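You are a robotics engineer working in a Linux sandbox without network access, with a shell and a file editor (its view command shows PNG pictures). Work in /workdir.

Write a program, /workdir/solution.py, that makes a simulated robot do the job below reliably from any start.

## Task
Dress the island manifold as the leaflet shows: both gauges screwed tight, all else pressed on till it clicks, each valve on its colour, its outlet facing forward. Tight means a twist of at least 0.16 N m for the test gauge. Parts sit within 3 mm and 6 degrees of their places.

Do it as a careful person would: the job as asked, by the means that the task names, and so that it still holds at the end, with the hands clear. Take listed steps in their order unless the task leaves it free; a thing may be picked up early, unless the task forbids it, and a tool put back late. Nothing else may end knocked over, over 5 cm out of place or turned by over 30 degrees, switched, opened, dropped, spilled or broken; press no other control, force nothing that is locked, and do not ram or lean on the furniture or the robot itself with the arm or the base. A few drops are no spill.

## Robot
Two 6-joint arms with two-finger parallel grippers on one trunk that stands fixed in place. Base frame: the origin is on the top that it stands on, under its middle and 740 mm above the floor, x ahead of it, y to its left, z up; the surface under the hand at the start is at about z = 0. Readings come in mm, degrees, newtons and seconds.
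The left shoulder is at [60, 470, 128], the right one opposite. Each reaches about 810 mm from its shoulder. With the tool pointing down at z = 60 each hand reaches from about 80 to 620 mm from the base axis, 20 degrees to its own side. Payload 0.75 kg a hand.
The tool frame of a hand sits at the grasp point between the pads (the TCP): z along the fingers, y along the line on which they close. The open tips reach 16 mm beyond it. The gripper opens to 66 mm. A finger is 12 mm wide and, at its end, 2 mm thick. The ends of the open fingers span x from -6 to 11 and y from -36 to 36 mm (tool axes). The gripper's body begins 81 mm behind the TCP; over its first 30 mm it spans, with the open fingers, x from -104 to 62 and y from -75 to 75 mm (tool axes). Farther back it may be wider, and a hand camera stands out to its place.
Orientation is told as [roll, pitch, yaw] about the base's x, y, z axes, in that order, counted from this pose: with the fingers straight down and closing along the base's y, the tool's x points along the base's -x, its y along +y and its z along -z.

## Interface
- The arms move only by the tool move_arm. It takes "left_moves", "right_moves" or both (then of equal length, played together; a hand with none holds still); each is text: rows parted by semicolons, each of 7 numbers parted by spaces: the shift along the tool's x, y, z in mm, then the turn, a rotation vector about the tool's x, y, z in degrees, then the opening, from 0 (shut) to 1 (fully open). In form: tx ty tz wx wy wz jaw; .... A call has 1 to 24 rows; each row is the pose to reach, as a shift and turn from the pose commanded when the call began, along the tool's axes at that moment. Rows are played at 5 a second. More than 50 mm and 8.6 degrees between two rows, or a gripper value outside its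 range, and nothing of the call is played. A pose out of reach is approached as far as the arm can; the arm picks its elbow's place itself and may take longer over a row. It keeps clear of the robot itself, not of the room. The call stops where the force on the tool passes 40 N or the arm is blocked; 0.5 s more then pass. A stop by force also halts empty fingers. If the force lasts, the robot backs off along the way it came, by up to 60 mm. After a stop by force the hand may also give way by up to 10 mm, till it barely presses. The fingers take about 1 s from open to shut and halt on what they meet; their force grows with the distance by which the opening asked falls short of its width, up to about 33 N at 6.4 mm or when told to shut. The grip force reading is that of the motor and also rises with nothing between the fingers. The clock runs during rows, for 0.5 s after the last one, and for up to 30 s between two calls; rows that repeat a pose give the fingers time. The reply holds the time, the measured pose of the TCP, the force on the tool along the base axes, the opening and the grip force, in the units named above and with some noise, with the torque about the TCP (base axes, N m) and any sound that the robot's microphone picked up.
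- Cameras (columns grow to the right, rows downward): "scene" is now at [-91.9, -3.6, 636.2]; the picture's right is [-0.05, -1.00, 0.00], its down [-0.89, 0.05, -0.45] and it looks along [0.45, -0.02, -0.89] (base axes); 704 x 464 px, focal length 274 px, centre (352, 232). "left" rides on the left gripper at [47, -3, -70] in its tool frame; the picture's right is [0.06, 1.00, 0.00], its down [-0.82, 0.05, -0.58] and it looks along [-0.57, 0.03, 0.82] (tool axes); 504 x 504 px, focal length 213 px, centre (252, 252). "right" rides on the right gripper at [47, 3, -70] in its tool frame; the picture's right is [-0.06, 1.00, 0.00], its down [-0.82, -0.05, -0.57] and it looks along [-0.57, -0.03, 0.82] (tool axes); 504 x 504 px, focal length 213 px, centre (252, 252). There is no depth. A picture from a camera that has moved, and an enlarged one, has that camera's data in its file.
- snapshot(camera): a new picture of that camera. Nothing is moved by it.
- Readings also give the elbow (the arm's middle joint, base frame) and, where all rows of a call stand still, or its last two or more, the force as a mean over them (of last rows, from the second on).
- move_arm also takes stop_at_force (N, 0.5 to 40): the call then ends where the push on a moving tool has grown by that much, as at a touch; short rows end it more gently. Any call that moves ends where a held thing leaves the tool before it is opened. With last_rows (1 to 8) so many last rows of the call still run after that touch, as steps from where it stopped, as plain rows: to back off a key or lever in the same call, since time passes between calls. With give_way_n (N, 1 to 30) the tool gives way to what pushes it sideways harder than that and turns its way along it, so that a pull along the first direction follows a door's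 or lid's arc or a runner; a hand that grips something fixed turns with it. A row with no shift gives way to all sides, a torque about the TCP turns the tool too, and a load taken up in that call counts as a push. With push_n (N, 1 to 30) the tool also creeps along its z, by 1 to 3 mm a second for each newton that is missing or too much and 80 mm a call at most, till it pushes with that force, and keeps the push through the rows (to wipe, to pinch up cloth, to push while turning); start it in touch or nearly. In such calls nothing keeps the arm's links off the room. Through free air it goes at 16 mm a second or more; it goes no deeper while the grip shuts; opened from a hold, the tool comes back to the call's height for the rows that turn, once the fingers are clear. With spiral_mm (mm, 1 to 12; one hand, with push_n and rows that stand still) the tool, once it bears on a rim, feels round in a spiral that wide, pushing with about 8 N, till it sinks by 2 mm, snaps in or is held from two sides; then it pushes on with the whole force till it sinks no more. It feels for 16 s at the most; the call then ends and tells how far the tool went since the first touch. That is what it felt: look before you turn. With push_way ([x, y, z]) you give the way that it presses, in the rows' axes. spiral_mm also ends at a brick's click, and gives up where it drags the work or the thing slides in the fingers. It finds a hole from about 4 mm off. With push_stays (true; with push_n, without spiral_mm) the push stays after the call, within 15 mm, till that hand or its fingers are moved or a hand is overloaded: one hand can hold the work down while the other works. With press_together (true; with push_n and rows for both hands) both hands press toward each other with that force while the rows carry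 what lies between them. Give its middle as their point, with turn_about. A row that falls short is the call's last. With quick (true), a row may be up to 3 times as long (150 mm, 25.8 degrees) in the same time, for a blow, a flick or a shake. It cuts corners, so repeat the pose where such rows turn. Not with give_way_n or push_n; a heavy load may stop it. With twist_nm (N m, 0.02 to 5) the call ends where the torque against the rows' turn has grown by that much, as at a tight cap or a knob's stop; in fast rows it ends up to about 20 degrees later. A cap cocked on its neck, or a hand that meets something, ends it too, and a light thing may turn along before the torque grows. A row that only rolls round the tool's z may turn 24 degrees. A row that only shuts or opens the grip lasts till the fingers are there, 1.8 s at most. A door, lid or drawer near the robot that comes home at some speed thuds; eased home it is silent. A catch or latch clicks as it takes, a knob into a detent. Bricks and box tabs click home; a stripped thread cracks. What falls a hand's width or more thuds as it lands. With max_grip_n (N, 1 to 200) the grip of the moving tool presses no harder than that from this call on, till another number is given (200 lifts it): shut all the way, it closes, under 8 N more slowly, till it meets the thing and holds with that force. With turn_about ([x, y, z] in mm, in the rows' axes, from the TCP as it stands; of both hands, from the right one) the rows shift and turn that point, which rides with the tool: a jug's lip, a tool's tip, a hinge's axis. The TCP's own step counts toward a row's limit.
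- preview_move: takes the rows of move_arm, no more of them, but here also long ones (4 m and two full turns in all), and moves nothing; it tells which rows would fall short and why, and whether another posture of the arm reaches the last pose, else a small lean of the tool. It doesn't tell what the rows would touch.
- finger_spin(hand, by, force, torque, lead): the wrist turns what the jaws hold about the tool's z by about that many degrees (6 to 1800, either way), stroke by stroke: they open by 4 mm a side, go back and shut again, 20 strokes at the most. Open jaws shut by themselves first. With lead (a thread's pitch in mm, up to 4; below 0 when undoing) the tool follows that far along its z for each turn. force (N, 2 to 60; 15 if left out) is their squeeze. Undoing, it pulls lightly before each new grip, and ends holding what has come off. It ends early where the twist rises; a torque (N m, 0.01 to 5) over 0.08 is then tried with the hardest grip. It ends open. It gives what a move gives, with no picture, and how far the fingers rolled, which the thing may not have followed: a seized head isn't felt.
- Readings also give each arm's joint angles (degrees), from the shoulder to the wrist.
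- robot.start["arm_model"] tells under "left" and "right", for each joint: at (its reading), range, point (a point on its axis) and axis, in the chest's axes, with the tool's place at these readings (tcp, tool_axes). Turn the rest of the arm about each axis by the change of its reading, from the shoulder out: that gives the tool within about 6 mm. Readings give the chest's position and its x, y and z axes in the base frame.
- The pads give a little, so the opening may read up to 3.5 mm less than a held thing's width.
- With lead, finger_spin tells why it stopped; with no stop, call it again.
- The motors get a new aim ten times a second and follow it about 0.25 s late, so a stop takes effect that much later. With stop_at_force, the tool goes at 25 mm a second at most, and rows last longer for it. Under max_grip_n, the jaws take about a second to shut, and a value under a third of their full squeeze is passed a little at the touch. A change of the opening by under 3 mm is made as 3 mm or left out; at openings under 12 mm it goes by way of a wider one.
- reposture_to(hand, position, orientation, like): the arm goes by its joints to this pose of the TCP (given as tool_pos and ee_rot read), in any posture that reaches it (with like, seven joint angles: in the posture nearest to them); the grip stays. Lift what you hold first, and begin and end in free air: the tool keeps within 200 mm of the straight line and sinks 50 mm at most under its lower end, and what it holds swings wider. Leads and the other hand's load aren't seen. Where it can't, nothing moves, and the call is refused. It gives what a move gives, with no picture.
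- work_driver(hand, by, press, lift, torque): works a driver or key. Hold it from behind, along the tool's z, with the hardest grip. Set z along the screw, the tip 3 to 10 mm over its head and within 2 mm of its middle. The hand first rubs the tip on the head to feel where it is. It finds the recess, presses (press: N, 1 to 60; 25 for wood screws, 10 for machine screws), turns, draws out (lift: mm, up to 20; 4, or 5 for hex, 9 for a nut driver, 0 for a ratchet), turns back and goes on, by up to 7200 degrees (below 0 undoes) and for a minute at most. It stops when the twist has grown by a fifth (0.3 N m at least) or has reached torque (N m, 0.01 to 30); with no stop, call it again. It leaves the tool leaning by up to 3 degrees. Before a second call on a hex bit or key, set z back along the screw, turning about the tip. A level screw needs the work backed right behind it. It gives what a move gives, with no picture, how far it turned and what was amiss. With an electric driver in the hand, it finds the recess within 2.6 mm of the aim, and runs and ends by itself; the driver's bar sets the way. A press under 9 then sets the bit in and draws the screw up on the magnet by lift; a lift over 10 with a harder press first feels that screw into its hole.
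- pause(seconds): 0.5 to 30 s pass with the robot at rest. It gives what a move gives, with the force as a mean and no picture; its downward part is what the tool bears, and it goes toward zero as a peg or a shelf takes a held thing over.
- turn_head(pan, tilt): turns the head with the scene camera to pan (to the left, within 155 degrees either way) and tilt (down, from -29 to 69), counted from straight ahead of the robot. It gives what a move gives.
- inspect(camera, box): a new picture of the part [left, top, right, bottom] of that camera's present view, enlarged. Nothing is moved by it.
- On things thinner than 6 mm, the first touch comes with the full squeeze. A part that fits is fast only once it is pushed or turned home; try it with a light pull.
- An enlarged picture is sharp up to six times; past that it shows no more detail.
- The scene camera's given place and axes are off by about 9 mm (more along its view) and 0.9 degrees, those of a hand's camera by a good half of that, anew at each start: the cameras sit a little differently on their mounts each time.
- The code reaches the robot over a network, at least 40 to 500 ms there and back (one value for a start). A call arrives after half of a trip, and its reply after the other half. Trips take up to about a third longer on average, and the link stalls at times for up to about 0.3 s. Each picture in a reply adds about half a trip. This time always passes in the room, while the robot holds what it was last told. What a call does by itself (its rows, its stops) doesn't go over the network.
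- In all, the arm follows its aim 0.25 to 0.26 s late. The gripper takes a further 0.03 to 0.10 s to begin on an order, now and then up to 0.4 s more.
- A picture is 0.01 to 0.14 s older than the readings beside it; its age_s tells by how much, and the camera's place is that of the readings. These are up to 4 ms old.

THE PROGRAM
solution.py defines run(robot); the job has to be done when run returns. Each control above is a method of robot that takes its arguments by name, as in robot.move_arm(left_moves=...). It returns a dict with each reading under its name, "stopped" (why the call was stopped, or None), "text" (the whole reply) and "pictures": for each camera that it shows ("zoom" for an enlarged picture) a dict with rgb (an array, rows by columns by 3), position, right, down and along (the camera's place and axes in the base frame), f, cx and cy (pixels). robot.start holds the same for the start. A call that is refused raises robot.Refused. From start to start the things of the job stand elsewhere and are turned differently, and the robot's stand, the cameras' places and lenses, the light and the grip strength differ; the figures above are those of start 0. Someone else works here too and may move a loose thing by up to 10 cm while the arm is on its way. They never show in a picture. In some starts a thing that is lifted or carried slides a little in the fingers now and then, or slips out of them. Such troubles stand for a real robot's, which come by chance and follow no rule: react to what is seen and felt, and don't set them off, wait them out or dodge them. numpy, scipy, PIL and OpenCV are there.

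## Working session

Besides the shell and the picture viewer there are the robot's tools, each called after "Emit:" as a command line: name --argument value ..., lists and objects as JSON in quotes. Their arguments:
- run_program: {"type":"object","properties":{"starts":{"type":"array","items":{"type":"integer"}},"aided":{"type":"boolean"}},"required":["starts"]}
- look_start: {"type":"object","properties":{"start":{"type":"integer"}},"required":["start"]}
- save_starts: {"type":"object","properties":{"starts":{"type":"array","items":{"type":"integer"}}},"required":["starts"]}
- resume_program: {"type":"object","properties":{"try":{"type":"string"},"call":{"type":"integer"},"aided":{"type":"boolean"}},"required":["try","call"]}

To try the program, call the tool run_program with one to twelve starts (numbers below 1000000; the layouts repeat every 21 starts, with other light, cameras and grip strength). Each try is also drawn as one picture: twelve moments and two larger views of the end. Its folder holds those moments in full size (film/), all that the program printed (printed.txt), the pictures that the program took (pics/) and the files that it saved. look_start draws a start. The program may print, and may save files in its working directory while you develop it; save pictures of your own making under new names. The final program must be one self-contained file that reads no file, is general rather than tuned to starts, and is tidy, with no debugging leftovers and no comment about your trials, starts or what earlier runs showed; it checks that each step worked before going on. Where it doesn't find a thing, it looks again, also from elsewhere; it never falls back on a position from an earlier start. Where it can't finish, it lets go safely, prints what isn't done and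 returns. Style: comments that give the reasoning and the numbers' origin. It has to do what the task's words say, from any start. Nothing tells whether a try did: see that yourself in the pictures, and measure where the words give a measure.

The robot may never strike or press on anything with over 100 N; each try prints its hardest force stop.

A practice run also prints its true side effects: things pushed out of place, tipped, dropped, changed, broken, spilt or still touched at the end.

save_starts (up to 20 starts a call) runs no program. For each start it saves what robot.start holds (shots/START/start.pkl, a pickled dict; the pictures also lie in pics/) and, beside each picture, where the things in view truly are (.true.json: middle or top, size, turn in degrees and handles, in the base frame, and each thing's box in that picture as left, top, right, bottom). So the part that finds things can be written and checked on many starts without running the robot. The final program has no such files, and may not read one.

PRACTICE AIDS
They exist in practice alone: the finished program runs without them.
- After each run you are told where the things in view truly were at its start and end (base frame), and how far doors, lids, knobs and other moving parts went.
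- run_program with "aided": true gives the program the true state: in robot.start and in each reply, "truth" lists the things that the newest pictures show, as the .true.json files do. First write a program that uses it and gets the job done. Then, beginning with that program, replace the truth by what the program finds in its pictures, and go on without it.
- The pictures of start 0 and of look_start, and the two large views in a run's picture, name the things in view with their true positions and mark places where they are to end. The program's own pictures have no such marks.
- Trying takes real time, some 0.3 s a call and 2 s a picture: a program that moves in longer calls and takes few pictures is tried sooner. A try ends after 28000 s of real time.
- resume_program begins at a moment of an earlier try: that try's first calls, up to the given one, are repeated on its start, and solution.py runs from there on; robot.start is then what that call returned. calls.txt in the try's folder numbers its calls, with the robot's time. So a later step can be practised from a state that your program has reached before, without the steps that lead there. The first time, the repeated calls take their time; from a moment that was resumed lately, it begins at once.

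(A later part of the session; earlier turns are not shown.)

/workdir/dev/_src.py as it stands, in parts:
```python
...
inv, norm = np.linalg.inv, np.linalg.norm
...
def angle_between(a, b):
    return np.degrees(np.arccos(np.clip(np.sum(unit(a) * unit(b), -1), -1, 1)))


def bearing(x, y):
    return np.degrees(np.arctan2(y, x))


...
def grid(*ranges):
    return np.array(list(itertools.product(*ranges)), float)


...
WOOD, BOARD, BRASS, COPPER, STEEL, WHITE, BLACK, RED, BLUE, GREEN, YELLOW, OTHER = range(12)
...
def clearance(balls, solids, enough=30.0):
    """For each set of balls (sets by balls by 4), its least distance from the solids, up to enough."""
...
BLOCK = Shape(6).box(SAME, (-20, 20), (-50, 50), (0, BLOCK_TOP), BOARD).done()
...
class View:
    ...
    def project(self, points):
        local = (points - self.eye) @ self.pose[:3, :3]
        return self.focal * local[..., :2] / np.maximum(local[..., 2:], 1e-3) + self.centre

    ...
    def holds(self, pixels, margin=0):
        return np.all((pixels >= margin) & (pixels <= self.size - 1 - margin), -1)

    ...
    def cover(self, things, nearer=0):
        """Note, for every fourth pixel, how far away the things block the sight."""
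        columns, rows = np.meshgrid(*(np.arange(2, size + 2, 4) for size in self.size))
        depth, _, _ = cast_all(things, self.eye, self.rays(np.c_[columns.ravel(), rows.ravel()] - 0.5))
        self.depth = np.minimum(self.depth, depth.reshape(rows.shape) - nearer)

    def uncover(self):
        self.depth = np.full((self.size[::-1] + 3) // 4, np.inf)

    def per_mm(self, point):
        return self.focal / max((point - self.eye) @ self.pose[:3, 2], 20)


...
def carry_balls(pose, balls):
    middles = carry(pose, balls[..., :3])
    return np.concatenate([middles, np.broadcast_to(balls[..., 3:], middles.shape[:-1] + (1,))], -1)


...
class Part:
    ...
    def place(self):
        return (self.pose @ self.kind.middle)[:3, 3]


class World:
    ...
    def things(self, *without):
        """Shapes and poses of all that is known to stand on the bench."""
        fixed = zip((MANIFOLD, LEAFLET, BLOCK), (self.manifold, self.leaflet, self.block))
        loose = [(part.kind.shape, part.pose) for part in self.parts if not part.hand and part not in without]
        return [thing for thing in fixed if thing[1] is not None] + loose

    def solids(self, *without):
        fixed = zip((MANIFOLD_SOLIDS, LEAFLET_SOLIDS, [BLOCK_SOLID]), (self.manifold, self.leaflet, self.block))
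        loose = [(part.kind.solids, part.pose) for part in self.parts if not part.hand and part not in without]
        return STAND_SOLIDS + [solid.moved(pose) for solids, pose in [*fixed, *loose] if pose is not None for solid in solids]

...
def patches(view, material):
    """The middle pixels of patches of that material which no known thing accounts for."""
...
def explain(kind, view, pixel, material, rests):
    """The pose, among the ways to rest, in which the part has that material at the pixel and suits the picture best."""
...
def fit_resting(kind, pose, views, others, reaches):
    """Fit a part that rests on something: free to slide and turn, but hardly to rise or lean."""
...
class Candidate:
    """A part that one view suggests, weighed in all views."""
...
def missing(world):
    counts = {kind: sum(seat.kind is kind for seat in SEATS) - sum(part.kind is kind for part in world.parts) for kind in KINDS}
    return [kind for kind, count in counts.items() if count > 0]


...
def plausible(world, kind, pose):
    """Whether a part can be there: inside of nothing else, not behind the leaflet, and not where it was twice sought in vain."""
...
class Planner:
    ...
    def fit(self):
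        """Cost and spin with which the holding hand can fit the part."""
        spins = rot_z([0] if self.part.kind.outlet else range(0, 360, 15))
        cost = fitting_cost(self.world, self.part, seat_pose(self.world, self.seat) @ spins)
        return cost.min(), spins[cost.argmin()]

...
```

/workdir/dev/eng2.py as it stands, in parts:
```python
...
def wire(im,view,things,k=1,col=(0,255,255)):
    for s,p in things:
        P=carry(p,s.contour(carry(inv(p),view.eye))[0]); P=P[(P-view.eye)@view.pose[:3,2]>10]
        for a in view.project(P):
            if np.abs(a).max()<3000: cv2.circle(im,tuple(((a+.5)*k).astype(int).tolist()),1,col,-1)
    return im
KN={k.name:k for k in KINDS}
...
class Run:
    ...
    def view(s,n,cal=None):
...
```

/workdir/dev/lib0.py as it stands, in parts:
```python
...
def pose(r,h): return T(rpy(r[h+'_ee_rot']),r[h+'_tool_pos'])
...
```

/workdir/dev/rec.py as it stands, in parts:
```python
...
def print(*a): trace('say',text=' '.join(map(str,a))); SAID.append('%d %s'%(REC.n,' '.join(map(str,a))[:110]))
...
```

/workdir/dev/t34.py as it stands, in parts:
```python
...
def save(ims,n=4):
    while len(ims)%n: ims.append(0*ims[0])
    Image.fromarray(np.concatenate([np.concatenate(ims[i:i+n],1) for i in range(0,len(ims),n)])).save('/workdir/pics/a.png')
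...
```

```bash
cd /workdir; cat src/f_arm.py src/e_body.py src/a_geom.py; cat dev/eng2.py dev/rec.py dev/ed.py dev/build.py
```

```text
# --------------------------------------------------------------------------------------------------
# An arm. It is steered in true poses: its readings and commands are off by the joints' offsets, which
# are measured on the manifold, and its commands also have to make up for sag and friction.
# --------------------------------------------------------------------------------------------------

# All four are measured from the difference between commanded and read joint angles.
SAG_PER_M = np.array([0, 1.6, 1.8, 6, 2, 0])                # degrees per metre of the hand's lever
ELBOW_SAG_PER_M = 1.8                                       # the same, for the elbow's lever about the shoulder
FRICTION = np.array([0.1, 0.55, 0.47, 0.1, 0.25, 0.15])     # degrees by which a moving joint trails
STIFFNESS = np.array([5, 6.5, 6.5, 1.5, 1.35, 1])           # N m per degree
CAMERA_AT = {"left": (47.25, -2.8, -69.9), "right": (47.25, 2.8, -69.9)}
ROW_MM, ROW_DEGREES, ROWS = 45, 8, 24                       # just inside the limits of move_arm
# Shares of a last approach, row by row. A joint that arrives fast ends anywhere within its friction; one that creeps in
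# ends at the same edge of it each time.
CREEP = np.array([0, 0.5, 0.75, 0.87, 0.93, 0.97, 1, 1])


def levers(shoulder, joints, link, point):
    """The shift of a link's point for each joint's turn, in metres per radian."""
    nudged = joints[..., None, :] + 0.01 * np.r_[np.zeros((1, 6)), np.eye(6)]
    places = (arm_links(shoulder, nudged)[link] @ shift(*point))[..., :3, 3]
    return (places[..., 1:, :] - places[..., :1, :]) / np.radians(10)


def row_text(steps, jaw):
    return ";".join(" ".join(f"{value:.3f}" for value in (*step, jaw)) for step in steps)


class Arm:
    def __init__(self, robot, name):
        self.robot, self.name, self.shoulder = robot, name, shift(*SHOULDERS[name])
        self.side = np.sign(SHOULDERS[name][1])
        self.offsets, self.trim, self.way, self.jaw, self.clicks = np.zeros(6), np.zeros(6), np.ones(6), 1.0, 0
        self.note(robot.start)
        # Rows count from the robot's last command, so that is kept here too; age is how many calls ago it was last sure.
        self.command, self.age = self.read, np.inf
        camera = camera_pose(robot.start["pictures"][name])
        self.given_mount = inv(self.read) @ camera
        self.given_mount[:3, 3] = CAMERA_AT[name]
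        self.mount = self.given_mount
        # The readings of the tool's place and of its camera's place differ by a fixed fraction of a mm.
        self.bias = shift(*(self.read @ self.given_mount - camera)[:3, 3])

    def note(self, reply):
        roll, pitch, yaw = reply[f"{self.name}_ee_rot"]
        self.read = shift(*reply[f"{self.name}_tool_pos"]) @ rot_z(yaw) @ rot_y(pitch) @ rot_x(roll) @ rot_y(180)
        self.gap, self.force, self.stopped = reply[f"{self.name}_finger_gap"], reply[f"{self.name}_force"], reply.get("stopped")
        self.clicks += any(line.startswith("heard") and "snap" in line for line in reply.get("text", "").splitlines())

    def joints_at(self, tool):
        return arm_joints(self.shoulder, tool)

    def tool_at(self, joints):
        return arm_links(self.shoulder, joints)[2]

    @property
    def joints(self):
        return self.joints_at(self.read) + self.offsets

    @property
    def tool(self):
        return self.tool_at(self.joints)

    def read_joints(self, picture):
        return self.joints_at(self.bias @ camera_pose(picture) @ inv(self.given_mount))

    def aim(self, joints):
        """The joint angles to command so that the arm comes to the given ones."""
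        sag = (SAG_PER_M * levers(self.shoulder, joints, 2, (0, 0, -100))[..., 2]
               + ELBOW_SAG_PER_M * levers(self.shoulder, joints, 0, UPPER_ARM)[..., 2])
        return joints - self.offsets + sag + self.trim

    def send(self, poses, **options):
        """Play commanded poses as rows. False if the robot stopped them."""
        for first in range(0, len(poses), ROWS):
            rows = poses[first:first + ROWS]
            reply = self.robot.move_arm(**{f"{self.name}_moves": row_text(to_step(inv(self.command) @ rows), self.jaw)}, **options)
            self.note(reply)
            self.command, self.age = rows[-1], self.age + 1
            if self.stopped or "out of reach" in reply["text"]:
                self.command, self.age = self.tool_at(self.aim(self.joints)), np.inf
                self.stopped = self.stopped or "out of reach"
                return False
        return True

    def insist(self, went):
        if not went:
            raise Trouble(f"the {self.name} arm was stopped: {self.stopped}")

    def sync(self):
        """The robot's command is known only roughly after a stop, and drifts over many calls: set it anew, in free air."""
        if self.age > 20:
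            goal = self.tool_at(self.aim(self.joints))
            angles = Rotation.from_matrix((goal @ rot_y(180))[:3, :3]).as_euler("xyz", degrees=True)
            swing, lean, bend, twist, pitch, roll = self.joints_at(goal).tolist()
            like = [-self.side * swing, lean, 0, bend, -self.side * twist, pitch, -self.side * roll]
            with contextlib.suppress(self.robot.Refused):
                self.note(self.robot.reposture_to(hand=self.name, position=goal[:3, 3].tolist(), orientation=angles.tolist(), like=like))
                self.command, self.age = goal, 0

    def rows_along(self, aims, step):
        """Rows that lead from the present command through the aims, straight in joint angles."""
        corners = np.r_[[self.joints_at(self.command)], aims]
        fine = np.concatenate([corners[:1]] + [np.linspace(a, b, 13)[1:] for a, b in zip(corners, corners[1:])])
        poses = self.tool_at(fine)
        hops = to_step(inv(poses[:-1]) @ poses[1:])
        effort = np.r_[0, np.cumsum(np.maximum(norm(hops[:, :3], axis=1) / step, norm(hops[:, 3:], axis=1) / ROW_DEGREES) + 1e-6)]
        stops = np.linspace(0, effort[-1], int(effort[-1]) + 2)[1:]
        return self.tool_at(np.stack([np.interp(stops, effort, angles) for angles in fine.T], -1))

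    def follow(self, path, step=ROW_MM, way=None):
        """Go through true joint angles. Each joint is aimed ahead by its friction, in its last direction or in way."""
        path = np.atleast_2d(path)
        check_reach(path)
        if way is None:
            way = np.clip(np.diff(np.r_[[self.joints], path], axis=0) / FRICTION, -1, 1)
        rows = self.rows_along(self.aim(path) + FRICTION * way, step)
        return self.send(np.r_[rows, rows[-1:]])

    def line(self, goal):
        """Joint angles along the straight line to a true pose."""
        step = to_step(inv(self.tool) @ goal)
        count = int(max(norm(step[:3]) / 20, norm(step[3:]) / 5)) + 1
        return self.joints_at(self.tool @ from_step(np.arange(1, count + 1)[:, None] / count * step))

    def slide(self, goal, step=15):
        """Go straight toward a true pose, as far as the arm reaches that way."""
        path = self.line(goal)
        path = path[np.minimum.accumulate(joint_room(path)) > -5]
        if len(path):
            self.insist(self.follow(path, step))

    def creep_to(self, joints):
        """A joint sticks within its friction, so all are backed off and come in anew from the same side."""
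        check_reach(joints)
        back, there = self.aim(joints) + np.array([-(FRICTION + 0.25), FRICTION]) * self.way
        self.insist(self.send(np.r_[self.rows_along([back], 20), self.tool_at(back + CREEP[:, None] * (there - back))]))

    def settle(self, goal, direction, tolerance, point=SAME):
        """Bring the tool's point to its place at goal, ready to go on in direction without a sideways lurch."""
        joints, behind = self.joints_at(np.array([goal, shift(*(-6 * direction)) @ goal]))
        self.way = np.where(np.abs(joints - behind) > 0.05, np.sign(joints - behind), self.way)
        if not self.trim.any():                             # the first miss is the largest: have it where it touches nothing
            self.creep_to(behind)
            self.trim = np.clip(behind - self.joints, -2.5, 2.5)
        for count in range(4):
            if count:                                       # a part of each miss is chance, so only a part is made up for
                self.trim = np.clip(self.trim + 0.6 * (joints - self.joints), -2.5, 2.5)
            self.creep_to(joints)
            miss = ((self.tool - goal) @ point)[:3, 3]
            trace("settle", count=count, miss=miss, tolerance=tolerance, trim=self.trim, turn=to_step(inv(goal) @ self.tool)[3:])
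            if norm(np.cross(miss, direction)) < tolerance and abs(miss @ direction) < 2:
                break

    def advance(self, goal, step, push=0.0):
        """Go on from a settled pose. To push down, each joint is aimed ahead by as much as that force bends it."""
        joints = self.joints_at(goal)
        check_reach(joints)
        bend = levers(self.shoulder, joints, 2, PAD[:3, 3]) @ (-push * Z) / STIFFNESS
        rows = self.rows_along([self.aim(joints) + FRICTION * self.way + bend], step)
        return self.send(np.r_[rows, rows[-1:]])

    def roll(self, angle, step, sink=0.0, **options):
        """Roll the wrist alone, and go along the tool's z by sink. Returns how far it rolled, and whether a twist stopped it."""
        count = int(np.ceil(abs(angle) / step))
        shares, command, before = np.arange(1, count + 1) / count, self.command, self.joints[5]
        went = self.send(command @ shift(z=sink * shares) @ rot_z(angle * shares), **options)
        rolled = self.joints[5] - before
        if not went and "torque" in self.stopped:
            # A stop makes the measured pose the command, which would let the hand sag: give it back what held it up.
            self.command = self.read
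            self.send(np.array([command @ shift(z=sink * rolled / angle) @ rot_z(rolled)] * 2))
            return rolled, True
        self.insist(went)
        return rolled, False

    def set_jaw(self, gap, **options):
        self.jaw = float(np.clip(gap / FULL_GAP, 0, 1))
        self.send(np.array([self.command] * 2), **options)
# --------------------------------------------------------------------------------------------------
# The robot's body: kinematics, and the room that it takes up.
# --------------------------------------------------------------------------------------------------

# Six joints with a ball wrist. The link lengths are those of robot.start["arm_model"].
SHOULDERS = {"left": (60, 470, 128), "right": (60, -470, 128)}
UPPER_ARM, FOREARM, HAND = (60, 0, 300), 300, 200
FULL_GAP = 66
PAD = shift(3, 0, 7)        # where the pads hold best, in tool axes: the tips then clear the bench beside a lying valve
# The range that plans may use: inside the joints' own, short of a straight elbow (11) and a straight wrist (0).
JOINT_LOW, JOINT_HIGH = np.array([-150, -70, 30, -110, 14, -168]), np.array([150, 66, 168, 110, 120, 168])


def arm_links(shoulder, joints):
    """The frames of upper arm, forearm and tool."""
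    q = np.moveaxis(joints, -1, 0)
    upper = shoulder @ rot_z(q[0]) @ rot_y(q[1])
    fore = upper @ shift(*UPPER_ARM) @ rot_y(q[2] - 90)
    return upper, fore, fore @ shift(FOREARM) @ rot_x(q[3]) @ rot_y(q[4]) @ rot_x(q[5]) @ rot_y(90) @ shift(z=HAND)


def arm_joints(shoulder, tool):
    """The joint angles for a tool pose, elbow up and wrist bent down. Out of reach, the elbow comes out straight."""
    wrist = inv(shoulder) @ tool @ shift(z=-HAND) @ rot_y(-90)
    x, y, z = np.moveaxis(wrist[..., :3, 3], -1, 0)
    upper, crook, far = norm(UPPER_ARM), bearing(UPPER_ARM[2], UPPER_ARM[0]), norm(wrist[..., :3, 3], axis=-1)
    at_shoulder = np.degrees(np.arccos(np.clip((upper ** 2 + far ** 2 - FOREARM ** 2) / (2 * upper * far), -1, 1)))
    at_elbow = np.degrees(np.arccos(np.clip((upper ** 2 + FOREARM ** 2 - far ** 2) / (2 * upper * FOREARM), -1, 1)))
    swing, lean, bend = bearing(x, y), 90 - crook - at_shoulder - bearing(np.hypot(x, y), z), 180 + crook - at_elbow
    rest = rot_y(90 - lean - bend) @ rot_z(-swing) @ wrist
    return np.stack([swing, lean, bend, bearing(-rest[..., 2, 0], rest[..., 1, 0]), angle_between(rest[..., :3, 0], X),
                     bearing(rest[..., 0, 2], rest[..., 0, 1])], -1)


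def joint_room(joints):
    """How far the nearest joint is inside its range; below 0 outside of it."""
    room = np.minimum(joints - JOINT_LOW, JOINT_HIGH - joints)
    # Rolled inward, the second camera would meet the forearm 20 degrees before the wrist's stop.
    fold = JOINT_HIGH[4] - joints[..., 4] + 20 * np.minimum(np.cos(np.radians(joints[..., 5])), 0)
    return np.minimum(room.min(-1), fold)


def check_reach(joints):
    if joint_room(joints).min() < -5:
        raise Trouble("a pose is out of reach")


# The gripper in tool axes, measured from pictures. A finger: z, x from, x to, thickness.
FINGER = np.array([(-56, -28, 28, 26), (-12, -8, 17, 12), (16, -1, 7, 2)])
# Its boxes, each x, y and z from and to: rail, hand camera, motor, second camera, its arm, wrist.
GRIPPER_BOXES = [((-36, 38), (-76, 76), (-97, -74)), ((38, 62), (-12, 12), (-92, -68)),
                 ((-44, 14), (-30, 30), (-135, -97)), ((-112, -60), (-26, 26), (-135, -96)),
                 ((-60, -40), (-15, 15), (-135, -115)), ((-30, 30), (-30, 30), (-235, -135))]


def finger_shape(side):
    shape = Shape(10)
    for (z0, *back), (z1, *front) in zip(FINGER, FINGER[1:]):
        low, high = (rectangle((x0, x1), sorted((0, side * thick))) for x0, x1, thick in (back, front))
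        shape.prism(SAME, low, z0, z1, OTHER, high)
    return shape.box(SAME, (-26, 26), sorted((0, side * 33)), (-76, -56), OTHER).done()         # its slide


def boxes_shape(*boxes):
    shape = Shape(20)
    for box in boxes:
        shape.box(SAME, *box, OTHER)
    return shape.done()


FINGER_SHAPES = {side: finger_shape(side) for side in (-1, 1)}
LINK_BOXES = ([((-32, 32), (-50, 50), (0, 330)), ((0, 90), (-50, 50), (270, 330))], [((0, 330), (-45, 45), (-35, 35))], GRIPPER_BOXES)
LINK_SHAPES = [boxes_shape(*boxes) for boxes in LINK_BOXES]
# What stands still on the bench: each arm's plate, turret and motor box, and the camera's mast on its foot.
MAST = shift(z=60) @ rot_y(-15)
STAND_SOLIDS = [Solid(shift(z=-100), 0, 100, 2000), Solid(SAME, 0, 65, 47), Solid(SAME, 65, 140, 38), Solid(MAST, 0, 600, 20)] + [
    solid for x, y, _ in SHOULDERS.values() for solid in (
        Solid(shift(x, y), 0, 22, 104), Solid(shift(x, y), 0, 175, 68), box_solid(shift(x, y), (-200, 0), (-55, 55), (0, 70)))]
# The robot lets no hand come closer to its own turret than this; found by driving the fingers toward it.
KEEP_OUT = [Solid(shift(x, y), 0, top, radius) for x, y, _ in SHOULDERS.values() for top, radius in ((90, 116), (165, 72))]
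STAND = Shape(20).turned(SAME, (48, 0), OTHER, (48, 65), OTHER, (38, 65), OTHER, (38, 140)).turned(MAST, (18, 0), OTHER, (18, 480))
for x, y, _ in SHOULDERS.values():
    STAND.turned(shift(x, y), (104, 0), OTHER, (104, 22), OTHER, (68, 22), OTHER, (68, 175), OTHER, (0, 175))
STAND.done()


def box_balls(box, pitch):
    """Balls (x, y, z, radius) that fill a box out to its edges."""
    radius = min(high - low for low, high in box) / 2
    middles = grid(*[np.linspace(low + radius, high - radius, int(np.ceil((high - low - 2 * radius) / pitch)) + 1)
                     for low, high in box])
    return np.c_[middles, np.full(len(middles), 1.3 * radius)]


# The arm's links and the gripper's body keep 3 mm more distance than the fingers, whose place is known best.
SPARE = [0, 0, 0, 3]
FOREARM_BALLS = np.array([(x, 0, 0, 42) for x in range(0, 301, 60)]) + SPARE
GRIPPER_BALLS = np.concatenate([box_balls(box, 30) for box in GRIPPER_BOXES]) + SPARE
FINGER_POINTS = np.array([(x, y, z, 0) for z in (16, 11, 5, -3, -12, -23, -34, -45, -56, -66)
                          for x in np.linspace(*(np.interp(z, FINGER[:, 0], FINGER[:, i]) for i in (1, 2)), 3)
                          for y in (0, np.interp(z, FINGER[:, 0], FINGER[:, 3]) + 7 * (z < -50))])


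def gripper_balls(gap):
    """In tool axes, for one opening or for each of many."""
    finger = FINGER_POINTS + np.multiply.outer(gap, [(0, 0.5, 0, 0)])
    return np.concatenate([finger, finger * (1, -1, 1, 1), np.broadcast_to(GRIPPER_BALLS, np.shape(gap) + GRIPPER_BALLS.shape)], -2)


def carry_balls(pose, balls):
    middles = carry(pose, balls[..., :3])
    return np.concatenate([middles, np.broadcast_to(balls[..., 3:], middles.shape[:-1] + (1,))], -1)


def finger_things(tool, gap):
    return [(shape, tool @ shift(y=side * gap / 2)) for side, shape in FINGER_SHAPES.items()]


def gripper_solids(tool, gap):
    """The gripper as an obstacle to the other hand; each finger is a stair of boxes."""
    solids = [box_solid(tool, *box) for box in GRIPPER_BOXES]
    for back, front in itertools.pairwise((-76, -40, -26, -12, 2, 16)):
        x0, x1, thick = (np.interp(back, FINGER[:, 0], FINGER[:, i]) for i in (1, 2, 3))
        solids += [box_solid(tool, (x0, x1), side * (gap / 2 + np.array([0, thick])), (back, front)) for side in (-1, 1)]
    return solids
import collections
import contextlib
import functools
import itertools

import cv2
import numpy as np
from scipy.optimize import least_squares
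from scipy.spatial.transform import Rotation


class Trouble(Exception):
    """A step did not work out; the job makes the arms safe, looks again and tries anew."""


# --------------------------------------------------------------------------------------------------
# Poses: 4 x 4 matrices, or stacks of them. Lengths are in mm, angles in degrees, forces in N.
# --------------------------------------------------------------------------------------------------

X, Y, Z = np.eye(3)
SAME = np.eye(4)
inv, norm = np.linalg.inv, np.linalg.norm


def shift(x=0.0, y=0.0, z=0.0):
    pose = np.zeros(np.broadcast(x, y, z).shape + (4, 4)) + SAME
    pose[..., 0, 3], pose[..., 1, 3], pose[..., 2, 3] = x, y, z
    return pose


def axis_turn(axis, angle):
    i, j = (axis + 1) % 3, (axis + 2) % 3
    pose = np.zeros(np.shape(angle) + (4, 4)) + SAME
    pose[..., i, i] = pose[..., j, j] = np.cos(np.radians(angle))
    pose[..., j, i] = np.sin(np.radians(angle))
    pose[..., i, j] = -pose[..., j, i]
    return pose


def rot_x(angle):
    return axis_turn(0, angle)


def rot_y(angle):
    return axis_turn(1, angle)


def rot_z(angle):
    return axis_turn(2, angle)


def from_step(step):
    """The pose of a step: a shift and a rotation vector, as in a row of move_arm."""
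    step = np.asarray(step, float)
    pose = shift(*step.T[:3])
    pose[..., :3, :3] = Rotation.from_rotvec(step[..., 3:], degrees=True).as_matrix()
    return pose


def to_step(pose):
    return np.concatenate([pose[..., :3, 3], Rotation.from_matrix(pose[..., :3, :3]).as_rotvec(degrees=True)], -1)


def carry(pose, points):
    points = np.asarray(points, float)
    return points @ np.swapaxes(pose[..., :3, :3], -1, -2) + (pose[..., None, :3, 3] if points.ndim > 1 else pose[..., :3, 3])


def unit(vector):
    return vector / np.maximum(norm(vector, axis=-1, keepdims=True), 1e-9)


def angle_between(a, b):
    return np.degrees(np.arccos(np.clip(np.sum(unit(a) * unit(b), -1), -1, 1)))


def bearing(x, y):
    return np.degrees(np.arctan2(y, x))


def wrap(angle):
    return (angle + 180) % 360 - 180


def grid(*ranges):
    return np.array(list(itertools.product(*ranges)), float)


def span(half, step):
    return np.arange(-round(half / step), round(half / step) + 1) * step


import sys,time,pickle,glob,json,os
sys.path.insert(0,'/workdir/dev')
import build
exec(compile(build.source(),'/workdir/dev/_src.py','exec')); open('/workdir/dev/_src.py','w').write(build.source())
from tools import *
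np.set_printoptions(suppress=True,precision=2,linewidth=170)
class Shot:
    def __init__(s,k): s.start=pickle.load(open(f'/workdir/shots/{k}/start.pkl','rb'))
    def snapshot(s,camera): return s.start
    def inspect(s,camera,box): return {'pictures':{'zoom':s.start['pictures']['scene']}}
def show(view,k=1):
    im=np.clip(view.colour*150,0,255).astype(np.uint8)
    return cv2.resize(im,None,fx=k,fy=k,interpolation=cv2.INTER_CUBIC)
def overlay(view,things,others=[],k=2,reach=3,im=None):
    im=show(view,k) if im is None else im
    P,n,m=expected_edges(things,view,others)
    if len(P):
        u=view.project(P); o=find_edges(view,u,n,m,reach)
        for a,b in zip(u,o): cv2.circle(im,tuple(((a+.5)*k*16-8).astype(int).tolist()),14,(0,255,0) if abs(b)<1.3 else ((255,0,255) if np.isfinite(b) else (0,255,255)),-1,cv2.LINE_AA,4)
    return im
def wire(im,view,things,k=1,col=(0,255,255)):
    for s,p in things:
        P=carry(p,s.contour(carry(inv(p),view.eye))[0]); P=P[(P-view.eye)@view.pose[:3,2]>10]
        for a in view.project(P):
            if np.abs(a).max()<3000: cv2.circle(im,tuple(((a+.5)*k).astype(int).tolist()),1,col,-1)
    return im
KN={k.name:k for k in KINDS}
def kind_of(n):
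    n=n.replace(' banded','').replace('test ','').replace('water hammer ','').replace(' supply','').replace('brass stop end','cap')
    return KN.get(n)
class Run:
    def __init__(s,d):
        s.d=d=d if '/' in d else glob.glob(f'/workdir/runs/{d}')[0]
        s.L=load(d); s.T=pickle.load(open(d+'/trace.pkl','rb')); s.start=pickle.load(open(d+'/start.pkl','rb'))
        s.views=[t for t in s.T if t['tag']=='view']; s.byn={t['n']:t for t in s.views}
    def world(s,st):
        w=World.__new__(World); w.robot=None; w.arms=[]
        for n,d in st['arms'].items():
            a=Arm.__new__(Arm); a.__dict__.update(d); w.arms.append(a)
        w.__dict__.update(st['world']); w.parts=[]
        A={a.name:a for a in w.arms}
        w.phantoms=[(KN[k],p) for k,p in getattr(w,'phantoms',[])]; w.lost=list(getattr(w,'lost',[]))
        for d in st['parts']:
            p=Part(None,None); p.__dict__.update(d); p.kind=KN[d['kind']]; p.seat=None if d['seat'] is None else SEATS[d['seat']]
            p.hand=A.get(d['hand']); p.failed=[(A[a],t) for a,t in d.get('failed',[])]; w.parts.append(p)
        return w
    def pic(s,n):
        p=dict(list(s.L[n-1]['pics'].values())[0]); p['rgb']=np.array(Image.open(p['file']).convert('RGB')); return p
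    def view(s,n,cal=None):
        t=s.byn[n]; w=s.world(t['state']); p=s.pic(n); cam=t['camera']
        if cal is not None:
            for a,b in zip(w.arms,cal.arms): a.offsets,a.mount=b.offsets,b.mount
            w.scene_fix,w.manifold,w.leaflet=cal.scene_fix,cal.manifold,cal.leaflet
        class R:
            def snapshot(self,camera): return {'pictures':{camera:p}}
        w.robot=R()
        v=w.look_scene() if cam=='scene' else w.look(w.arms[cam=='right']); v.w=w; v.n=n; v.cam=cam; v.rgb=p['rgb']; return v
    def truth(s):
        th={}
        for e in [s.start]+s.L:
            for t in e.get('truth') or []: th[(t['name'],tuple(t['centre']))]=t
        return list(th.values())
def truth_poses(t):
    k=kind_of(t['name']); x,y,z=t['centre']
    if 'valve' in k.name: return [shift(x,y)@rot_z(t['yaw'])@r@shift(-7.4,0,1) for r in k.rests[:2]]
    if k is ARRESTER: return [shift(x,y)@rot_z(t['yaw'])@k.rests[0]]
    return [shift(x,y)@k.rests[0]]
def trace(*a,**k): pass


# ---- dev recorder
import pickle, time, traceback, sys, builtins
LOG=[]; TRACE=[]; SAID=[]
class Rec:
    def __init__(s,r): s.r=r; s.start=r.start; s.Refused=r.Refused; s.n=0; s.t=r.start['time']; s.np=0; s.w=None
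    def __getattr__(s,name):
        def f(**k):
            r=getattr(s.r,name)(**k); s.n+=1; s.t=r.get('time',s.t)
            e={a:b for a,b in r.items() if a!='pictures'}
            e['pics']={c:{a:b for a,b in p.items() if a!='rgb'} for c,p in r.get('pictures',{}).items()}
            s.np+=len(e['pics']); fr=sys._getframe(1); st=[]
            while fr: st.append(fr.f_code.co_name); fr=fr.f_back
            e.update(n=s.n,name=name,args=k,tag='',stack=st[:st.index('run') if 'run' in st else 6][::-1]); LOG.append(e); return r
        return f
REC=None
def trace(tag,**k): TRACE.append(dict(tag=tag,n=REC.n,t=REC.t,cpu=time.process_time(),**k))
def print(*a): trace('say',text=' '.join(map(str,a))); SAID.append('%d %s'%(REC.n,' '.join(map(str,a))[:110]))
def state(w):
    nm=lambda a:a.name if a else None
    ph=[(k.name,p) for k,p in w.phantoms]
    return pickle.loads(pickle.dumps(dict(arms={a.name:{k:v for k,v in a.__dict__.items() if k!='robot'} for a in w.arms},
        world={k:(ph if k=='phantoms' else v) for k,v in w.__dict__.items() if k not in('robot','arms','parts','overview')},
        parts=[dict(p.__dict__,kind=p.kind.name,seat=SEATS.index(p.seat) if p.seat else None,hand=nm(p.hand),failed=[(a.name,t) for a,t in p.failed]) for p in w.parts])))
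def restore(robot,st):
    w=World.__new__(World); w.robot=robot; w.arms=[]; w.parts=[]
    for n,d in st['arms'].items():
        a=Arm.__new__(Arm); a.__dict__.update(d); a.robot=robot; w.arms.append(a)
    w.__dict__.update(st['world']); A={a.name:a for a in w.arms}; K={k.name:k for k in KINDS}
    w.phantoms=[(K[k],p) for k,p in getattr(w,'phantoms',[])]; w.lost=getattr(w,'lost',[])
    for d in st['parts']:
        p=Part(None,None); p.__dict__.update(d); p.kind=K[d['kind']]; p.seat=None if d['seat'] is None else SEATS[d['seat']]; p.hand=A.get(d['hand'])
        p.failed=[(A[a],t) for a,t in d.get('failed',[])]; w.parts.append(p)
    return w
_view=World.view
def _v(self,camera,picture,pose,screens):
    v=_view(self,camera,picture,pose,screens); v.n=REC.n; trace('view',camera=camera,pose=pose,state=state(self)); return v
World.view=_v
_next=next_move
def next_move(world,seat): trace('move',seat=seat.name,state=state(world)); _next(world,seat)
def _wrap(name):
    f=globals()[name]
    def g(world,part,*a):
        trace('do',what=name,kind=part.kind.name,place=part.place,args=[dict(x._asdict(),arm=x.arm.name) if isinstance(x,Pick) else getattr(x,'name',x) for x in a]); return f(world,part,*a)
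    globals()[name]=g
for _n in('take','hand_over','set_down','fit_part','press_on_top','turn_seated'): _wrap(_n)
_run=run
RESUME=None
def run(robot):
    global REC
    REC=Rec(robot); t0=time.time()
    try:
        if RESUME:
            import base64,zlib
            w=restore(REC,pickle.loads(zlib.decompress(base64.b64decode(RESUME)))); w.look_scene(); dress(w); wind_up(w)
        else: _run(REC)
    except Exception: print('CRASH'); SAID.append(traceback.format_exc()[-600:])
    finally:
        pickle.dump(LOG,open('log.pkl','wb')); pickle.dump(TRACE,open('trace.pkl','wb'))
        pickle.dump({k:(v if k!='pictures' else {c:{a:b for a,b in p.items() if a!='rgb'} for c,p in v.items()}) for k,v in robot.start.items()},open('start.pkl','wb'))
        builtins.print('\n'.join(SAID[-6:])); builtins.print('calls',REC.n,'pics',REC.np,'sim %.0f'%REC.t,'cpu %.0f'%time.process_time(),'real %.0f'%(time.time()-t0))
def sub(p,a,b):
    p='/workdir/src/'+p; s=open(p).read(); assert s.count(a)==1,(p,a,s.count(a)); open(p,'w').write(s.replace(a,b))
def between(p,a,b,new):
    p='/workdir/src/'+p; s=open(p).read(); assert s.count(a)==1,(p,a,s.count(a)); i=s.index(a); j=s.index(b,i) if b else len(s); open(p,'w').write(s[:i]+new+s[j:])
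import sys,glob,os
def source(): return '\n\n\n'.join(open(f).read().strip('\n') for f in sorted(glob.glob('/workdir/src/*.py')))+'\n'
if __name__=='__main__':
    s=source()
    for f in sys.argv[1:]: s+='\n\n'+open('/workdir/dev/'+f).read()
    compile(s,'solution.py','exec'); open('/workdir/solution.py','w').write(s); print(len(s.split('\n')),'lines')
```

```bash
cd /workdir/dev; ls; ls ../runs | tail -30; cat ana.py pv.py; python3 ana.py 028_start32 | sed -n '60,140p' | cut -c1-200
```

```text
_src.py
ana.py
ba0.py
build.py
cal1.py
col0.py
cols.pkl
drops.py
e1.py
e10.py
e11.py
e12.py
e13.py
e2.py
e3.py
e4.py
e5.py
e6.py
e7.py
e8.py
e9.py
ed.py
eng.py
eng2.py
lib0.py
lib1.py
man1.pkl
man2.pkl
man3.pkl
mk.py
mkres.py
models.py
pv.py
rec.py
res.py
t1.py
t10.py
t11.py
t12.py
t13.py
t14.py
t15.py
t2.py
t20.py
t21.py
t22.py
t23.py
t24.py
t25.py
t26.py
t27.py
t28.py
t29.py
t3.py
t30.py
t31.py
t32.py
t33.py
t34.py
t35.py
t36.py
t37.py
t4.py
t5.py
t6.py
t7.py
t8.py
t9.py
t_cal.py
t_col.py
t_det.py
t_gmm.py
t_plan.py
tools.py
x1.py
x2.py
x_survey.py
020_start19
020_start4
020_start6
020_start7
020_start8
021_start0
021_start3
021_start5
022_start0
022_start5
023_start5
024_start0
025_start0
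026_start16
026_start3
026_start5
026_start6
027_start16
028_start21
028_start22
028_start23
028_start28
028_start29
028_start30
028_start31
028_start32
028_start33
028_start34
028_start35
028_start36
import sys,pickle,collections,glob,numpy as np
np.set_printoptions(suppress=True,precision=1,linewidth=190)
def A(x): return np.round(np.asarray(x,float),1).tolist()
def load(d):
    d=glob.glob('/workdir/runs/'+d)[0]
    return pickle.load(open(d+'/log.pkl','rb')),pickle.load(open(d+'/trace.pkl','rb'))
def actions(d):
    L,T=load(d); ev=[t for t in T if t['tag'] in('do','say')]
    for a,b in zip(ev,ev[1:]+[T[-1]]):
        pics=sum(len(e['pics']) for e in L[a['n']:b['n']])
        if a['tag']=='say': print(a['n'],'SAY',a['text'][:150],'| calls',b['n']-a['n'],'pics',pics); continue
        p=[x for x in a['args'] if isinstance(x,dict)]
        print(a['n'],'%4.0f'%a['t'],a['what'],a['kind'],np.round(a['place']).astype(int).tolist(),(p[0]['arm'],round(float(p[0]['cost']))) if p else '','| calls',b['n']-a['n'],'pics',pics,'sim %.0f cpu %.0f'%(b['t']-a['t'],b['cpu']-a['cpu']))
def detail(d,n0,n1,skip=('view','move')):
    L,T=load(d)
    for t in T:
        if n0<=t['n']<=n1 and t['tag'] not in skip:
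            o={}
            for k,v in t.items():
                if k in('tag','n','t','cpu','state','args'): continue
                if isinstance(v,np.ndarray): o[k]=A(v[:3,3]) if v.shape==(4,4) else A(v)
                elif isinstance(v,(float,np.floating)): o[k]=round(float(v),2)
                elif isinstance(v,tuple): o[k]=[round(float(x),2) for x in v]
                elif isinstance(v,np.integer): o[k]=int(v)
                else: o[k]=v
            print(t['n'],t['tag'],' '.join(f'{k}={v}' for k,v in o.items()))
if __name__=='__main__':
    if len(sys.argv)==2: actions(sys.argv[1])
    else: detail(sys.argv[1],int(sys.argv[2]),int(sys.argv[3]))
# pv.py RUN:n ... -> sheet of raw pictures
from eng2 import *
ims=[];C={}
for a in sys.argv[1:]:
    r,n=a.split(':'); R=C.get(r) or C.setdefault(r,Run(r)); im=R.pic(int(n))['rgb']; k=min(520/im.shape[1],500/im.shape[0])
    im=cv2.resize(im,None,fx=k,fy=k); c=np.zeros((504,520,3),np.uint8); c[:im.shape[0],:im.shape[1]]=im
    cv2.putText(c,a[4:],(4,16),0,.55,(0,255,255),2); ims.append(c)
while len(ims)%3: ims.append(0*ims[0])
Image.fromarray(np.concatenate([np.concatenate(ims[i:i+3],1) for i in range(0,len(ims),3)])).save('/workdir/pics/a.png')
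1476 2510 press_on_top green valve [276, -33, 98]  | calls 11 pics 4 sim 18 cpu 4
1487 SAY front green valve: the green valve didn't stay on its seat | calls 49 pics 23
1536 SAY front green valve: no green valve is in sight | calls 45 pics 22
1581 SAY front green valve: no green valve is in sight | calls 46 pics 22
1627 SAY front green valve: no green valve is in sight | calls 44 pics 22
1671 SAY front green valve: no green valve is in sight | calls 46 pics 22
1717 SAY front green valve: no green valve is in sight | calls 1 pics 0
1718 2902 take white valve [491, 375, 12] ('left', 51) | calls 12 pics 3 sim 25 cpu 4
1730 2927 hand_over white valve [491, 377, 12] ('right', 44) | calls 24 pics 5 sim 52 cpu 2
1754 2979 fit_part white valve [491, 377, 12]  | calls 24 pics 8 sim 34 cpu 6
1778 3013 take red handwheel [148, 76, 10] ('left', 13) | calls 11 pics 3 sim 20 cpu 1
1789 3033 fit_part red handwheel [148, 75, 10]  | calls 25 pics 8 sim 34 cpu 4
1814 3067 take red handwheel [370, -270, 10] ('right', 13) | calls 9 pics 3 sim 16 cpu 0
1823 3083 fit_part red handwheel [370, -269, 10]  | calls 31 pics 8 sim 40 cpu 5
1854 3122 take blue handwheel [407, -196, 10] ('right', 13) | calls 11 pics 3 sim 18 cpu 1
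1865 3141 fit_part blue handwheel [408, -195, 10]  | calls 27 pics 8 sim 39 cpu 5
1892 3180 take blue handwheel [525, -213, 10] ('right', 13) | calls 11 pics 3 sim 20 cpu 0
1903 3200 fit_part blue handwheel [525, -213, 10]  | calls 32 pics 8 sim 45 cpu 8
1935 3245 take gauge [83, -97, 25] ('left', 16) | calls 48 pics 22 sim 76 cpu 14
1983 3321 take gauge [84, -98, 25] ('left', 16) | calls 52 pics 23 sim 97 cpu 24
2035 3418 take gauge [385, -455, 25] ('right', 64) | calls 57 pics 25 sim 103 cpu 26
2092 3521 take gauge [385, -455, 25] ('right', 64) | calls 48 pics 24 sim 92 cpu 27
2140 SAY back gauge: no gauge is in sight | calls 43 pics 20
2183 3678 take gauge [82, -97, 25] ('left', 16) | calls 49 pics 21 sim 84 cpu 14
2232 3762 take gauge [83, -97, 25] ('left', 15) | calls 52 pics 23 sim 94 cpu 22
2284 3856 take gauge [385, -455, 25] ('right', 64) | calls 53 pics 25 sim 88 cpu 22
2337 3944 take gauge [385, -454, 25] ('right', 64) | calls 50 pics 24 sim 87 cpu 23
2387 4032 take gauge [277, 345, 20] ('left', 126) | calls 52 pics 23 sim 92 cpu 21
2439 SAY back gauge: no gauge is in sight | calls 42 pics 20
2481 4189 take gauge [83, -97, 25] ('left', 15) | calls 49 pics 21 sim 84 cpu 14
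2530 4273 take gauge [82, -97, 25] ('left', 15) | calls 52 pics 23 sim 95 cpu 23
2582 4368 take gauge [385, -455, 25] ('right', 64) | calls 50 pics 24 sim 84 cpu 25
2632 4452 take gauge [385, -454, 25] ('right', 64) | calls 48 pics 24 sim 88 cpu 23
2680 SAY back gauge: no gauge is in sight | calls 44 pics 20
2724 4609 take gauge [83, -97, 25] ('left', 16) | calls 49 pics 21 sim 84 cpu 15
2773 4693 take gauge [83, -97, 25] ('left', 15) | calls 51 pics 23 sim 97 cpu 24
2824 4790 take gauge [385, -455, 25] ('right', 64) | calls 47 pics 24 sim 80 cpu 23
2871 4870 take gauge [385, -455, 25] ('right', 64) | calls 48 pics 24 sim 86 cpu 21
2919 SAY front gauge: no gauge is in sight | calls 41 pics 20
2960 5020 take gauge [83, -97, 25] ('left', 16) | calls 49 pics 21 sim 83 cpu 13
3009 5102 take gauge [83, -97, 25] ('left', 15) | calls 48 pics 21 sim 80 cpu 17
3057 5183 take gauge [385, -455, 25] ('right', 64) | calls 45 pics 22 sim 75 cpu 15
3102 5257 take gauge [385, -455, 25] ('right', 64) | calls 50 pics 24 sim 93 cpu 23
3152 5350 take gauge [277, 345, 20] ('left', 126) | calls 49 pics 23 sim 86 cpu 20
3201 SAY front gauge: no gauge is in sight | calls 43 pics 20
3244 5502 take gauge [83, -97, 25] ('left', 15) | calls 47 pics 21 sim 81 cpu 13
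3291 5582 take gauge [82, -97, 25] ('left', 15) | calls 52 pics 23 sim 94 cpu 21
3343 5676 take gauge [385, -455, 25] ('right', 64) | calls 48 pics 24 sim 81 cpu 23
3391 5757 take gauge [385, -454, 25] ('right', 64) | calls 46 pics 24 sim 82 cpu 23
3437 SAY front gauge: no gauge is in sight | calls 42 pics 20
3479 5901 take gauge [82, -97, 25] ('left', 15) | calls 92 pics 43 sim 153 cpu 19
3571 6054 press_on_top green valve [276, -33, 98]  | calls 12 pics 4 sim 18 cpu 3
3583 SAY front green valve: the green valve didn't stay on its seat | calls 49 pics 23
3632 SAY front green valve: no green valve is in sight | calls 46 pics 22
3678 SAY front green valve: no green valve is in sight | calls 44 pics 22
3722 SAY front green valve: no green valve is in sight | calls 46 pics 22
3768 SAY front green valve: no green valve is in sight | calls 45 pics 22
3813 SAY front green valve: no green valve is in sight | calls 45 pics 22
3858 SAY front green valve: no green valve is in sight | calls 4 pics 0
3862 SAY Not done: back gauge, front gauge, front green valve, front blue handwheel on the green valve | calls 0 pics 0
```

```bash
cd /workdir/dev; export OMP_NUM_THREADS=1 OPENBLAS_NUM_THREADS=1; cat > t38.py <<'E'
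from eng2 import *
R=Run('028_start32'); P=np.array([366,362,12.])
ims=[]
for t in R.views:
    if 1434<=t['n']<=1476:
        v=R.view(t['n']); u=v.project(P)
        if v.holds(u,5) and (P-v.eye)@v.pose[:3,2]>0:
            k=v.per_mm(P); h=int(90*k); x,y=u.astype(int)
            im=np.pad(v.rgb,((h,h),(h,h),(0,0)))[y:y+2*h,x:x+2*h]
            im=cv2.resize(im,(300,300),interpolation=cv2.INTER_CUBIC); cv2.putText(im,'%d %s %.1f'%(v.n,v.cam,k),(4,16),0,.5,(0,255,255),1); ims.append(im)
while len(ims)%4: ims.append(0*ims[0])
Image.fromarray(np.concatenate([np.concatenate(ims[i:i+4],1) for i in range(0,len(ims),4)])).save('/workdir/pics/a.png')
print(v.w.block[:3,3],bearing(*v.w.block[:2,0]),[(p.kind.name,p.place.round()) for p in v.w.loose])
E
python3 t38.py
```

```text
[312.92 377.23   0.  ] 21.919002009837826 [('red handwheel', array([148.,  76.,  10.])), ('blue handwheel', array([ 221., -174.,   10.])), ('white valve', array([491., 375.,  12.])), ('blue handwheel', array([ 525., -213.,   10.])), ('blue handwheel', array([ 407., -196.,   10.])), ('red handwheel', array([ 370., -270.,   10.])), ('gauge', array([ 385., -455.,   25.])), ('gauge', array([ 83., -97.,  25.]))]
```

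View /workdir/pics/a.png

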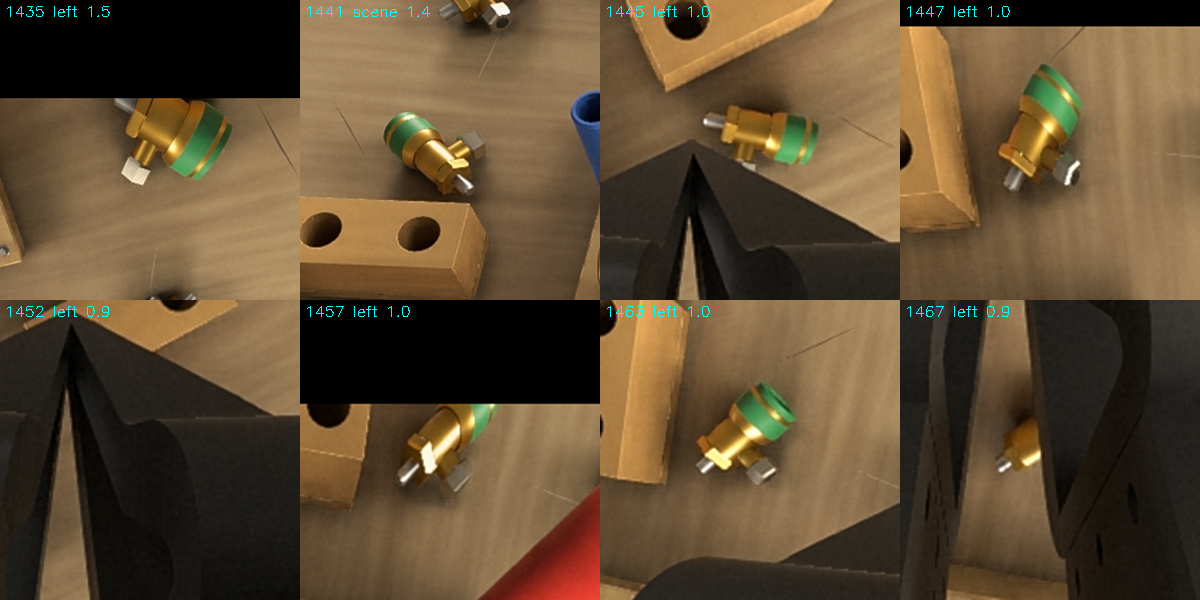

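```bash
cd /workdir/dev; export OMP_NUM_THREADS=1 OPENBLAS_NUM_THREADS=1; cat > t39.py <<'E'
from eng2 import *
R=Run('028_start32'); P=np.array([366,362,12.])
import __main__
for n in (1441,1447,1463):
    v=R.view(n); w=v.w; k=KN['green valve']
    print(n,[m.name for m in missing(w)])
    v.uncover(); v.cover(w.things(*w.parts)+v.screens); v.cover([(p.kind.shape,p.pose) for p in w.parts],30)
    for px in patches(v,GREEN):
        f=explain(k,v,px,GREEN,k.rests)
        if f:
            c=Candidate(k,f[2],[v]); fit=fit_resting(k,c.pose,c.views or [v],w.things(),(5,3,2))
            core=grid([0], [0], np.linspace(8, k.length - 8, 5), [0])
            print(px,f[:2],c.share,c.area,fit.share,fit.count,(fit.pose@k.middle)[:3,3],plausible(w,k,fit.pose),[clearance(carry_balls(fit.pose[None], core),[s])[0].round() for s in w.solids() if clearance(carry_balls(fit.pose[None], core),[s])[0]<15])
for t in R.views:
    b=t['state']['world']['block']
    if b is not None:
        s=(b[:2,3].round().tolist(),round(bearing(*b[:2,0])))
        if s!=globals().get('last'): print(t['n'],s)
        last=s
E
python3 t39.py; python3 ana.py 028_start32 | grep -n pipe; ls ../runs/028_start32; grep -i -A3 block ../runs/028_start32/*.txt | head -20
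```

```text
1441 ['green valve']
[325.59 289.05] (np.float64(673.4454929749709), np.float64(886.450866310753)) 0.7590862490946926 673.4454929749709 0.9433962264150944 100 [357.55 369.06  12.46] False [np.float64(11.0), np.float64(-3.0)]
[334.23 300.22] (np.float64(676.9559456383724), np.float64(886.450866310753)) 0.7630428538673306 676.9559456383724 0.9428571428571428 99 [357.56 369.07  12.46] False [np.float64(11.0), np.float64(-3.0)]
1447 ['green valve']
[162.77  35.67] (np.float64(1290.0307747177521), np.float64(1578.3149570898772)) 0.8168445928127746 1290.0307747177521 0.79375 127 [357.16 368.5   12.46] False [np.float64(11.0), np.float64(-4.0)]
[156.42  47.18] (np.float64(1268.7834760467265), np.float64(1535.0734514161818)) 0.8260067281586803 1268.7834760467265 0.8074534161490683 130 [357.16 368.52  12.46] False [np.float64(11.0), np.float64(-4.0)]
1463 ['green valve']
[145.79 167.47] (np.float64(1387.5593858229931), np.float64(1556.6942042530295)) 0.8907666776590695 1387.5593858229931 0.8148148148148148 110 [357.11 369.88  12.46] False [np.float64(11.0), np.float64(-3.0)]
49 ([313.0, 377.0], 22)
37:1007 1730 take red pipe [302, 403, 61] ('left', 7) | calls 9 pics 3 sim 15 cpu 1
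38:1016 1745 fit_part red pipe [302, 405, 61]  | calls 41 pics 10 sim 60 cpu 4
39:1057 1805 take blue pipe [323, 351, 61] ('left', 7) | calls 13 pics 3 sim 21 cpu 1
40:1070 1826 fit_part blue pipe [321, 353, 61]  | calls 27 pics 8 sim 39 cpu 5
calls.txt
film
film.png
log.pkl
pics
printed.txt
solution.py
start.pkl
trace.pkl
```

```bash
cd /workdir/dev; export OMP_NUM_THREADS=1 OPENBLAS_NUM_THREADS=1; cat > t40.py <<'E'
from eng2 import *
R=Run('028_start32'); P=np.array([320,375,20.])
ims=[]
ns=[t['n'] for t in R.views]
sel=[]
for n in ns:
    if n<45 or n>1470: continue
    t=R.byn[n]
    if t['state']['world']['block'] is None: continue
    eye=t['pose'][:3,3]; d=P-eye
    if angle_between(d,t['pose'][:3,2])<(38 if t['camera']!='scene' else 60) and (norm(d)<330 or t['camera']=='scene'): sel.append(n)
out=[]
for n in sel:
    v=R.view(n)
    if v.holds(v.project(P),40): out.append(v)
print([v.n for v in out])
idx=np.unique(np.linspace(0,len(out)-1,16).astype(int))
for v in [out[i] for i in idx]:
    k=v.per_mm(P); h=int(100*k); x,y=v.project(P).astype(int)
    im=wire(v.rgb.copy(),v,[(BLOCK,v.w.block)])
    im=np.pad(im,((h,h),(h,h),(0,0)))[y:y+2*h,x:x+2*h]
    im=cv2.resize(im,(300,300),interpolation=cv2.INTER_CUBIC); cv2.putText(im,'%d %s %.1f'%(v.n,v.cam,k),(4,16),0,.5,(0,255,255),1); ims.append(im)
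while len(ims)%4: ims.append(0*ims[0])
Image.fromarray(np.concatenate([np.concatenate(ims[i:i+4],1) for i in range(0,len(ims),4)])).save('/workdir/pics/a.png')
E
python3 t40.py
```

```text
[77, 87, 98, 111, 138, 149, 163, 184, 194, 207, 226, 236, 246, 256, 271, 290, 300, 313, 337, 349, 363, 382, 392, 402, 413, 426, 446, 458, 472, 492, 502, 515, 533, 543, 553, 564, 577, 597, 608, 621, 641, 651, 665, 683, 702, 712, 724, 738, 757, 768, 781, 801, 813, 827, 846, 856, 866, 876, 889, 908, 920, 934, 954, 964, 977, 995, 1005, 1009, 1013, 1016, 1020, 1027, 1033, 1041, 1056, 1061, 1067, 1070, 1074, 1079, 1086, 1097, 1441, 1445, 1452, 1467]
```

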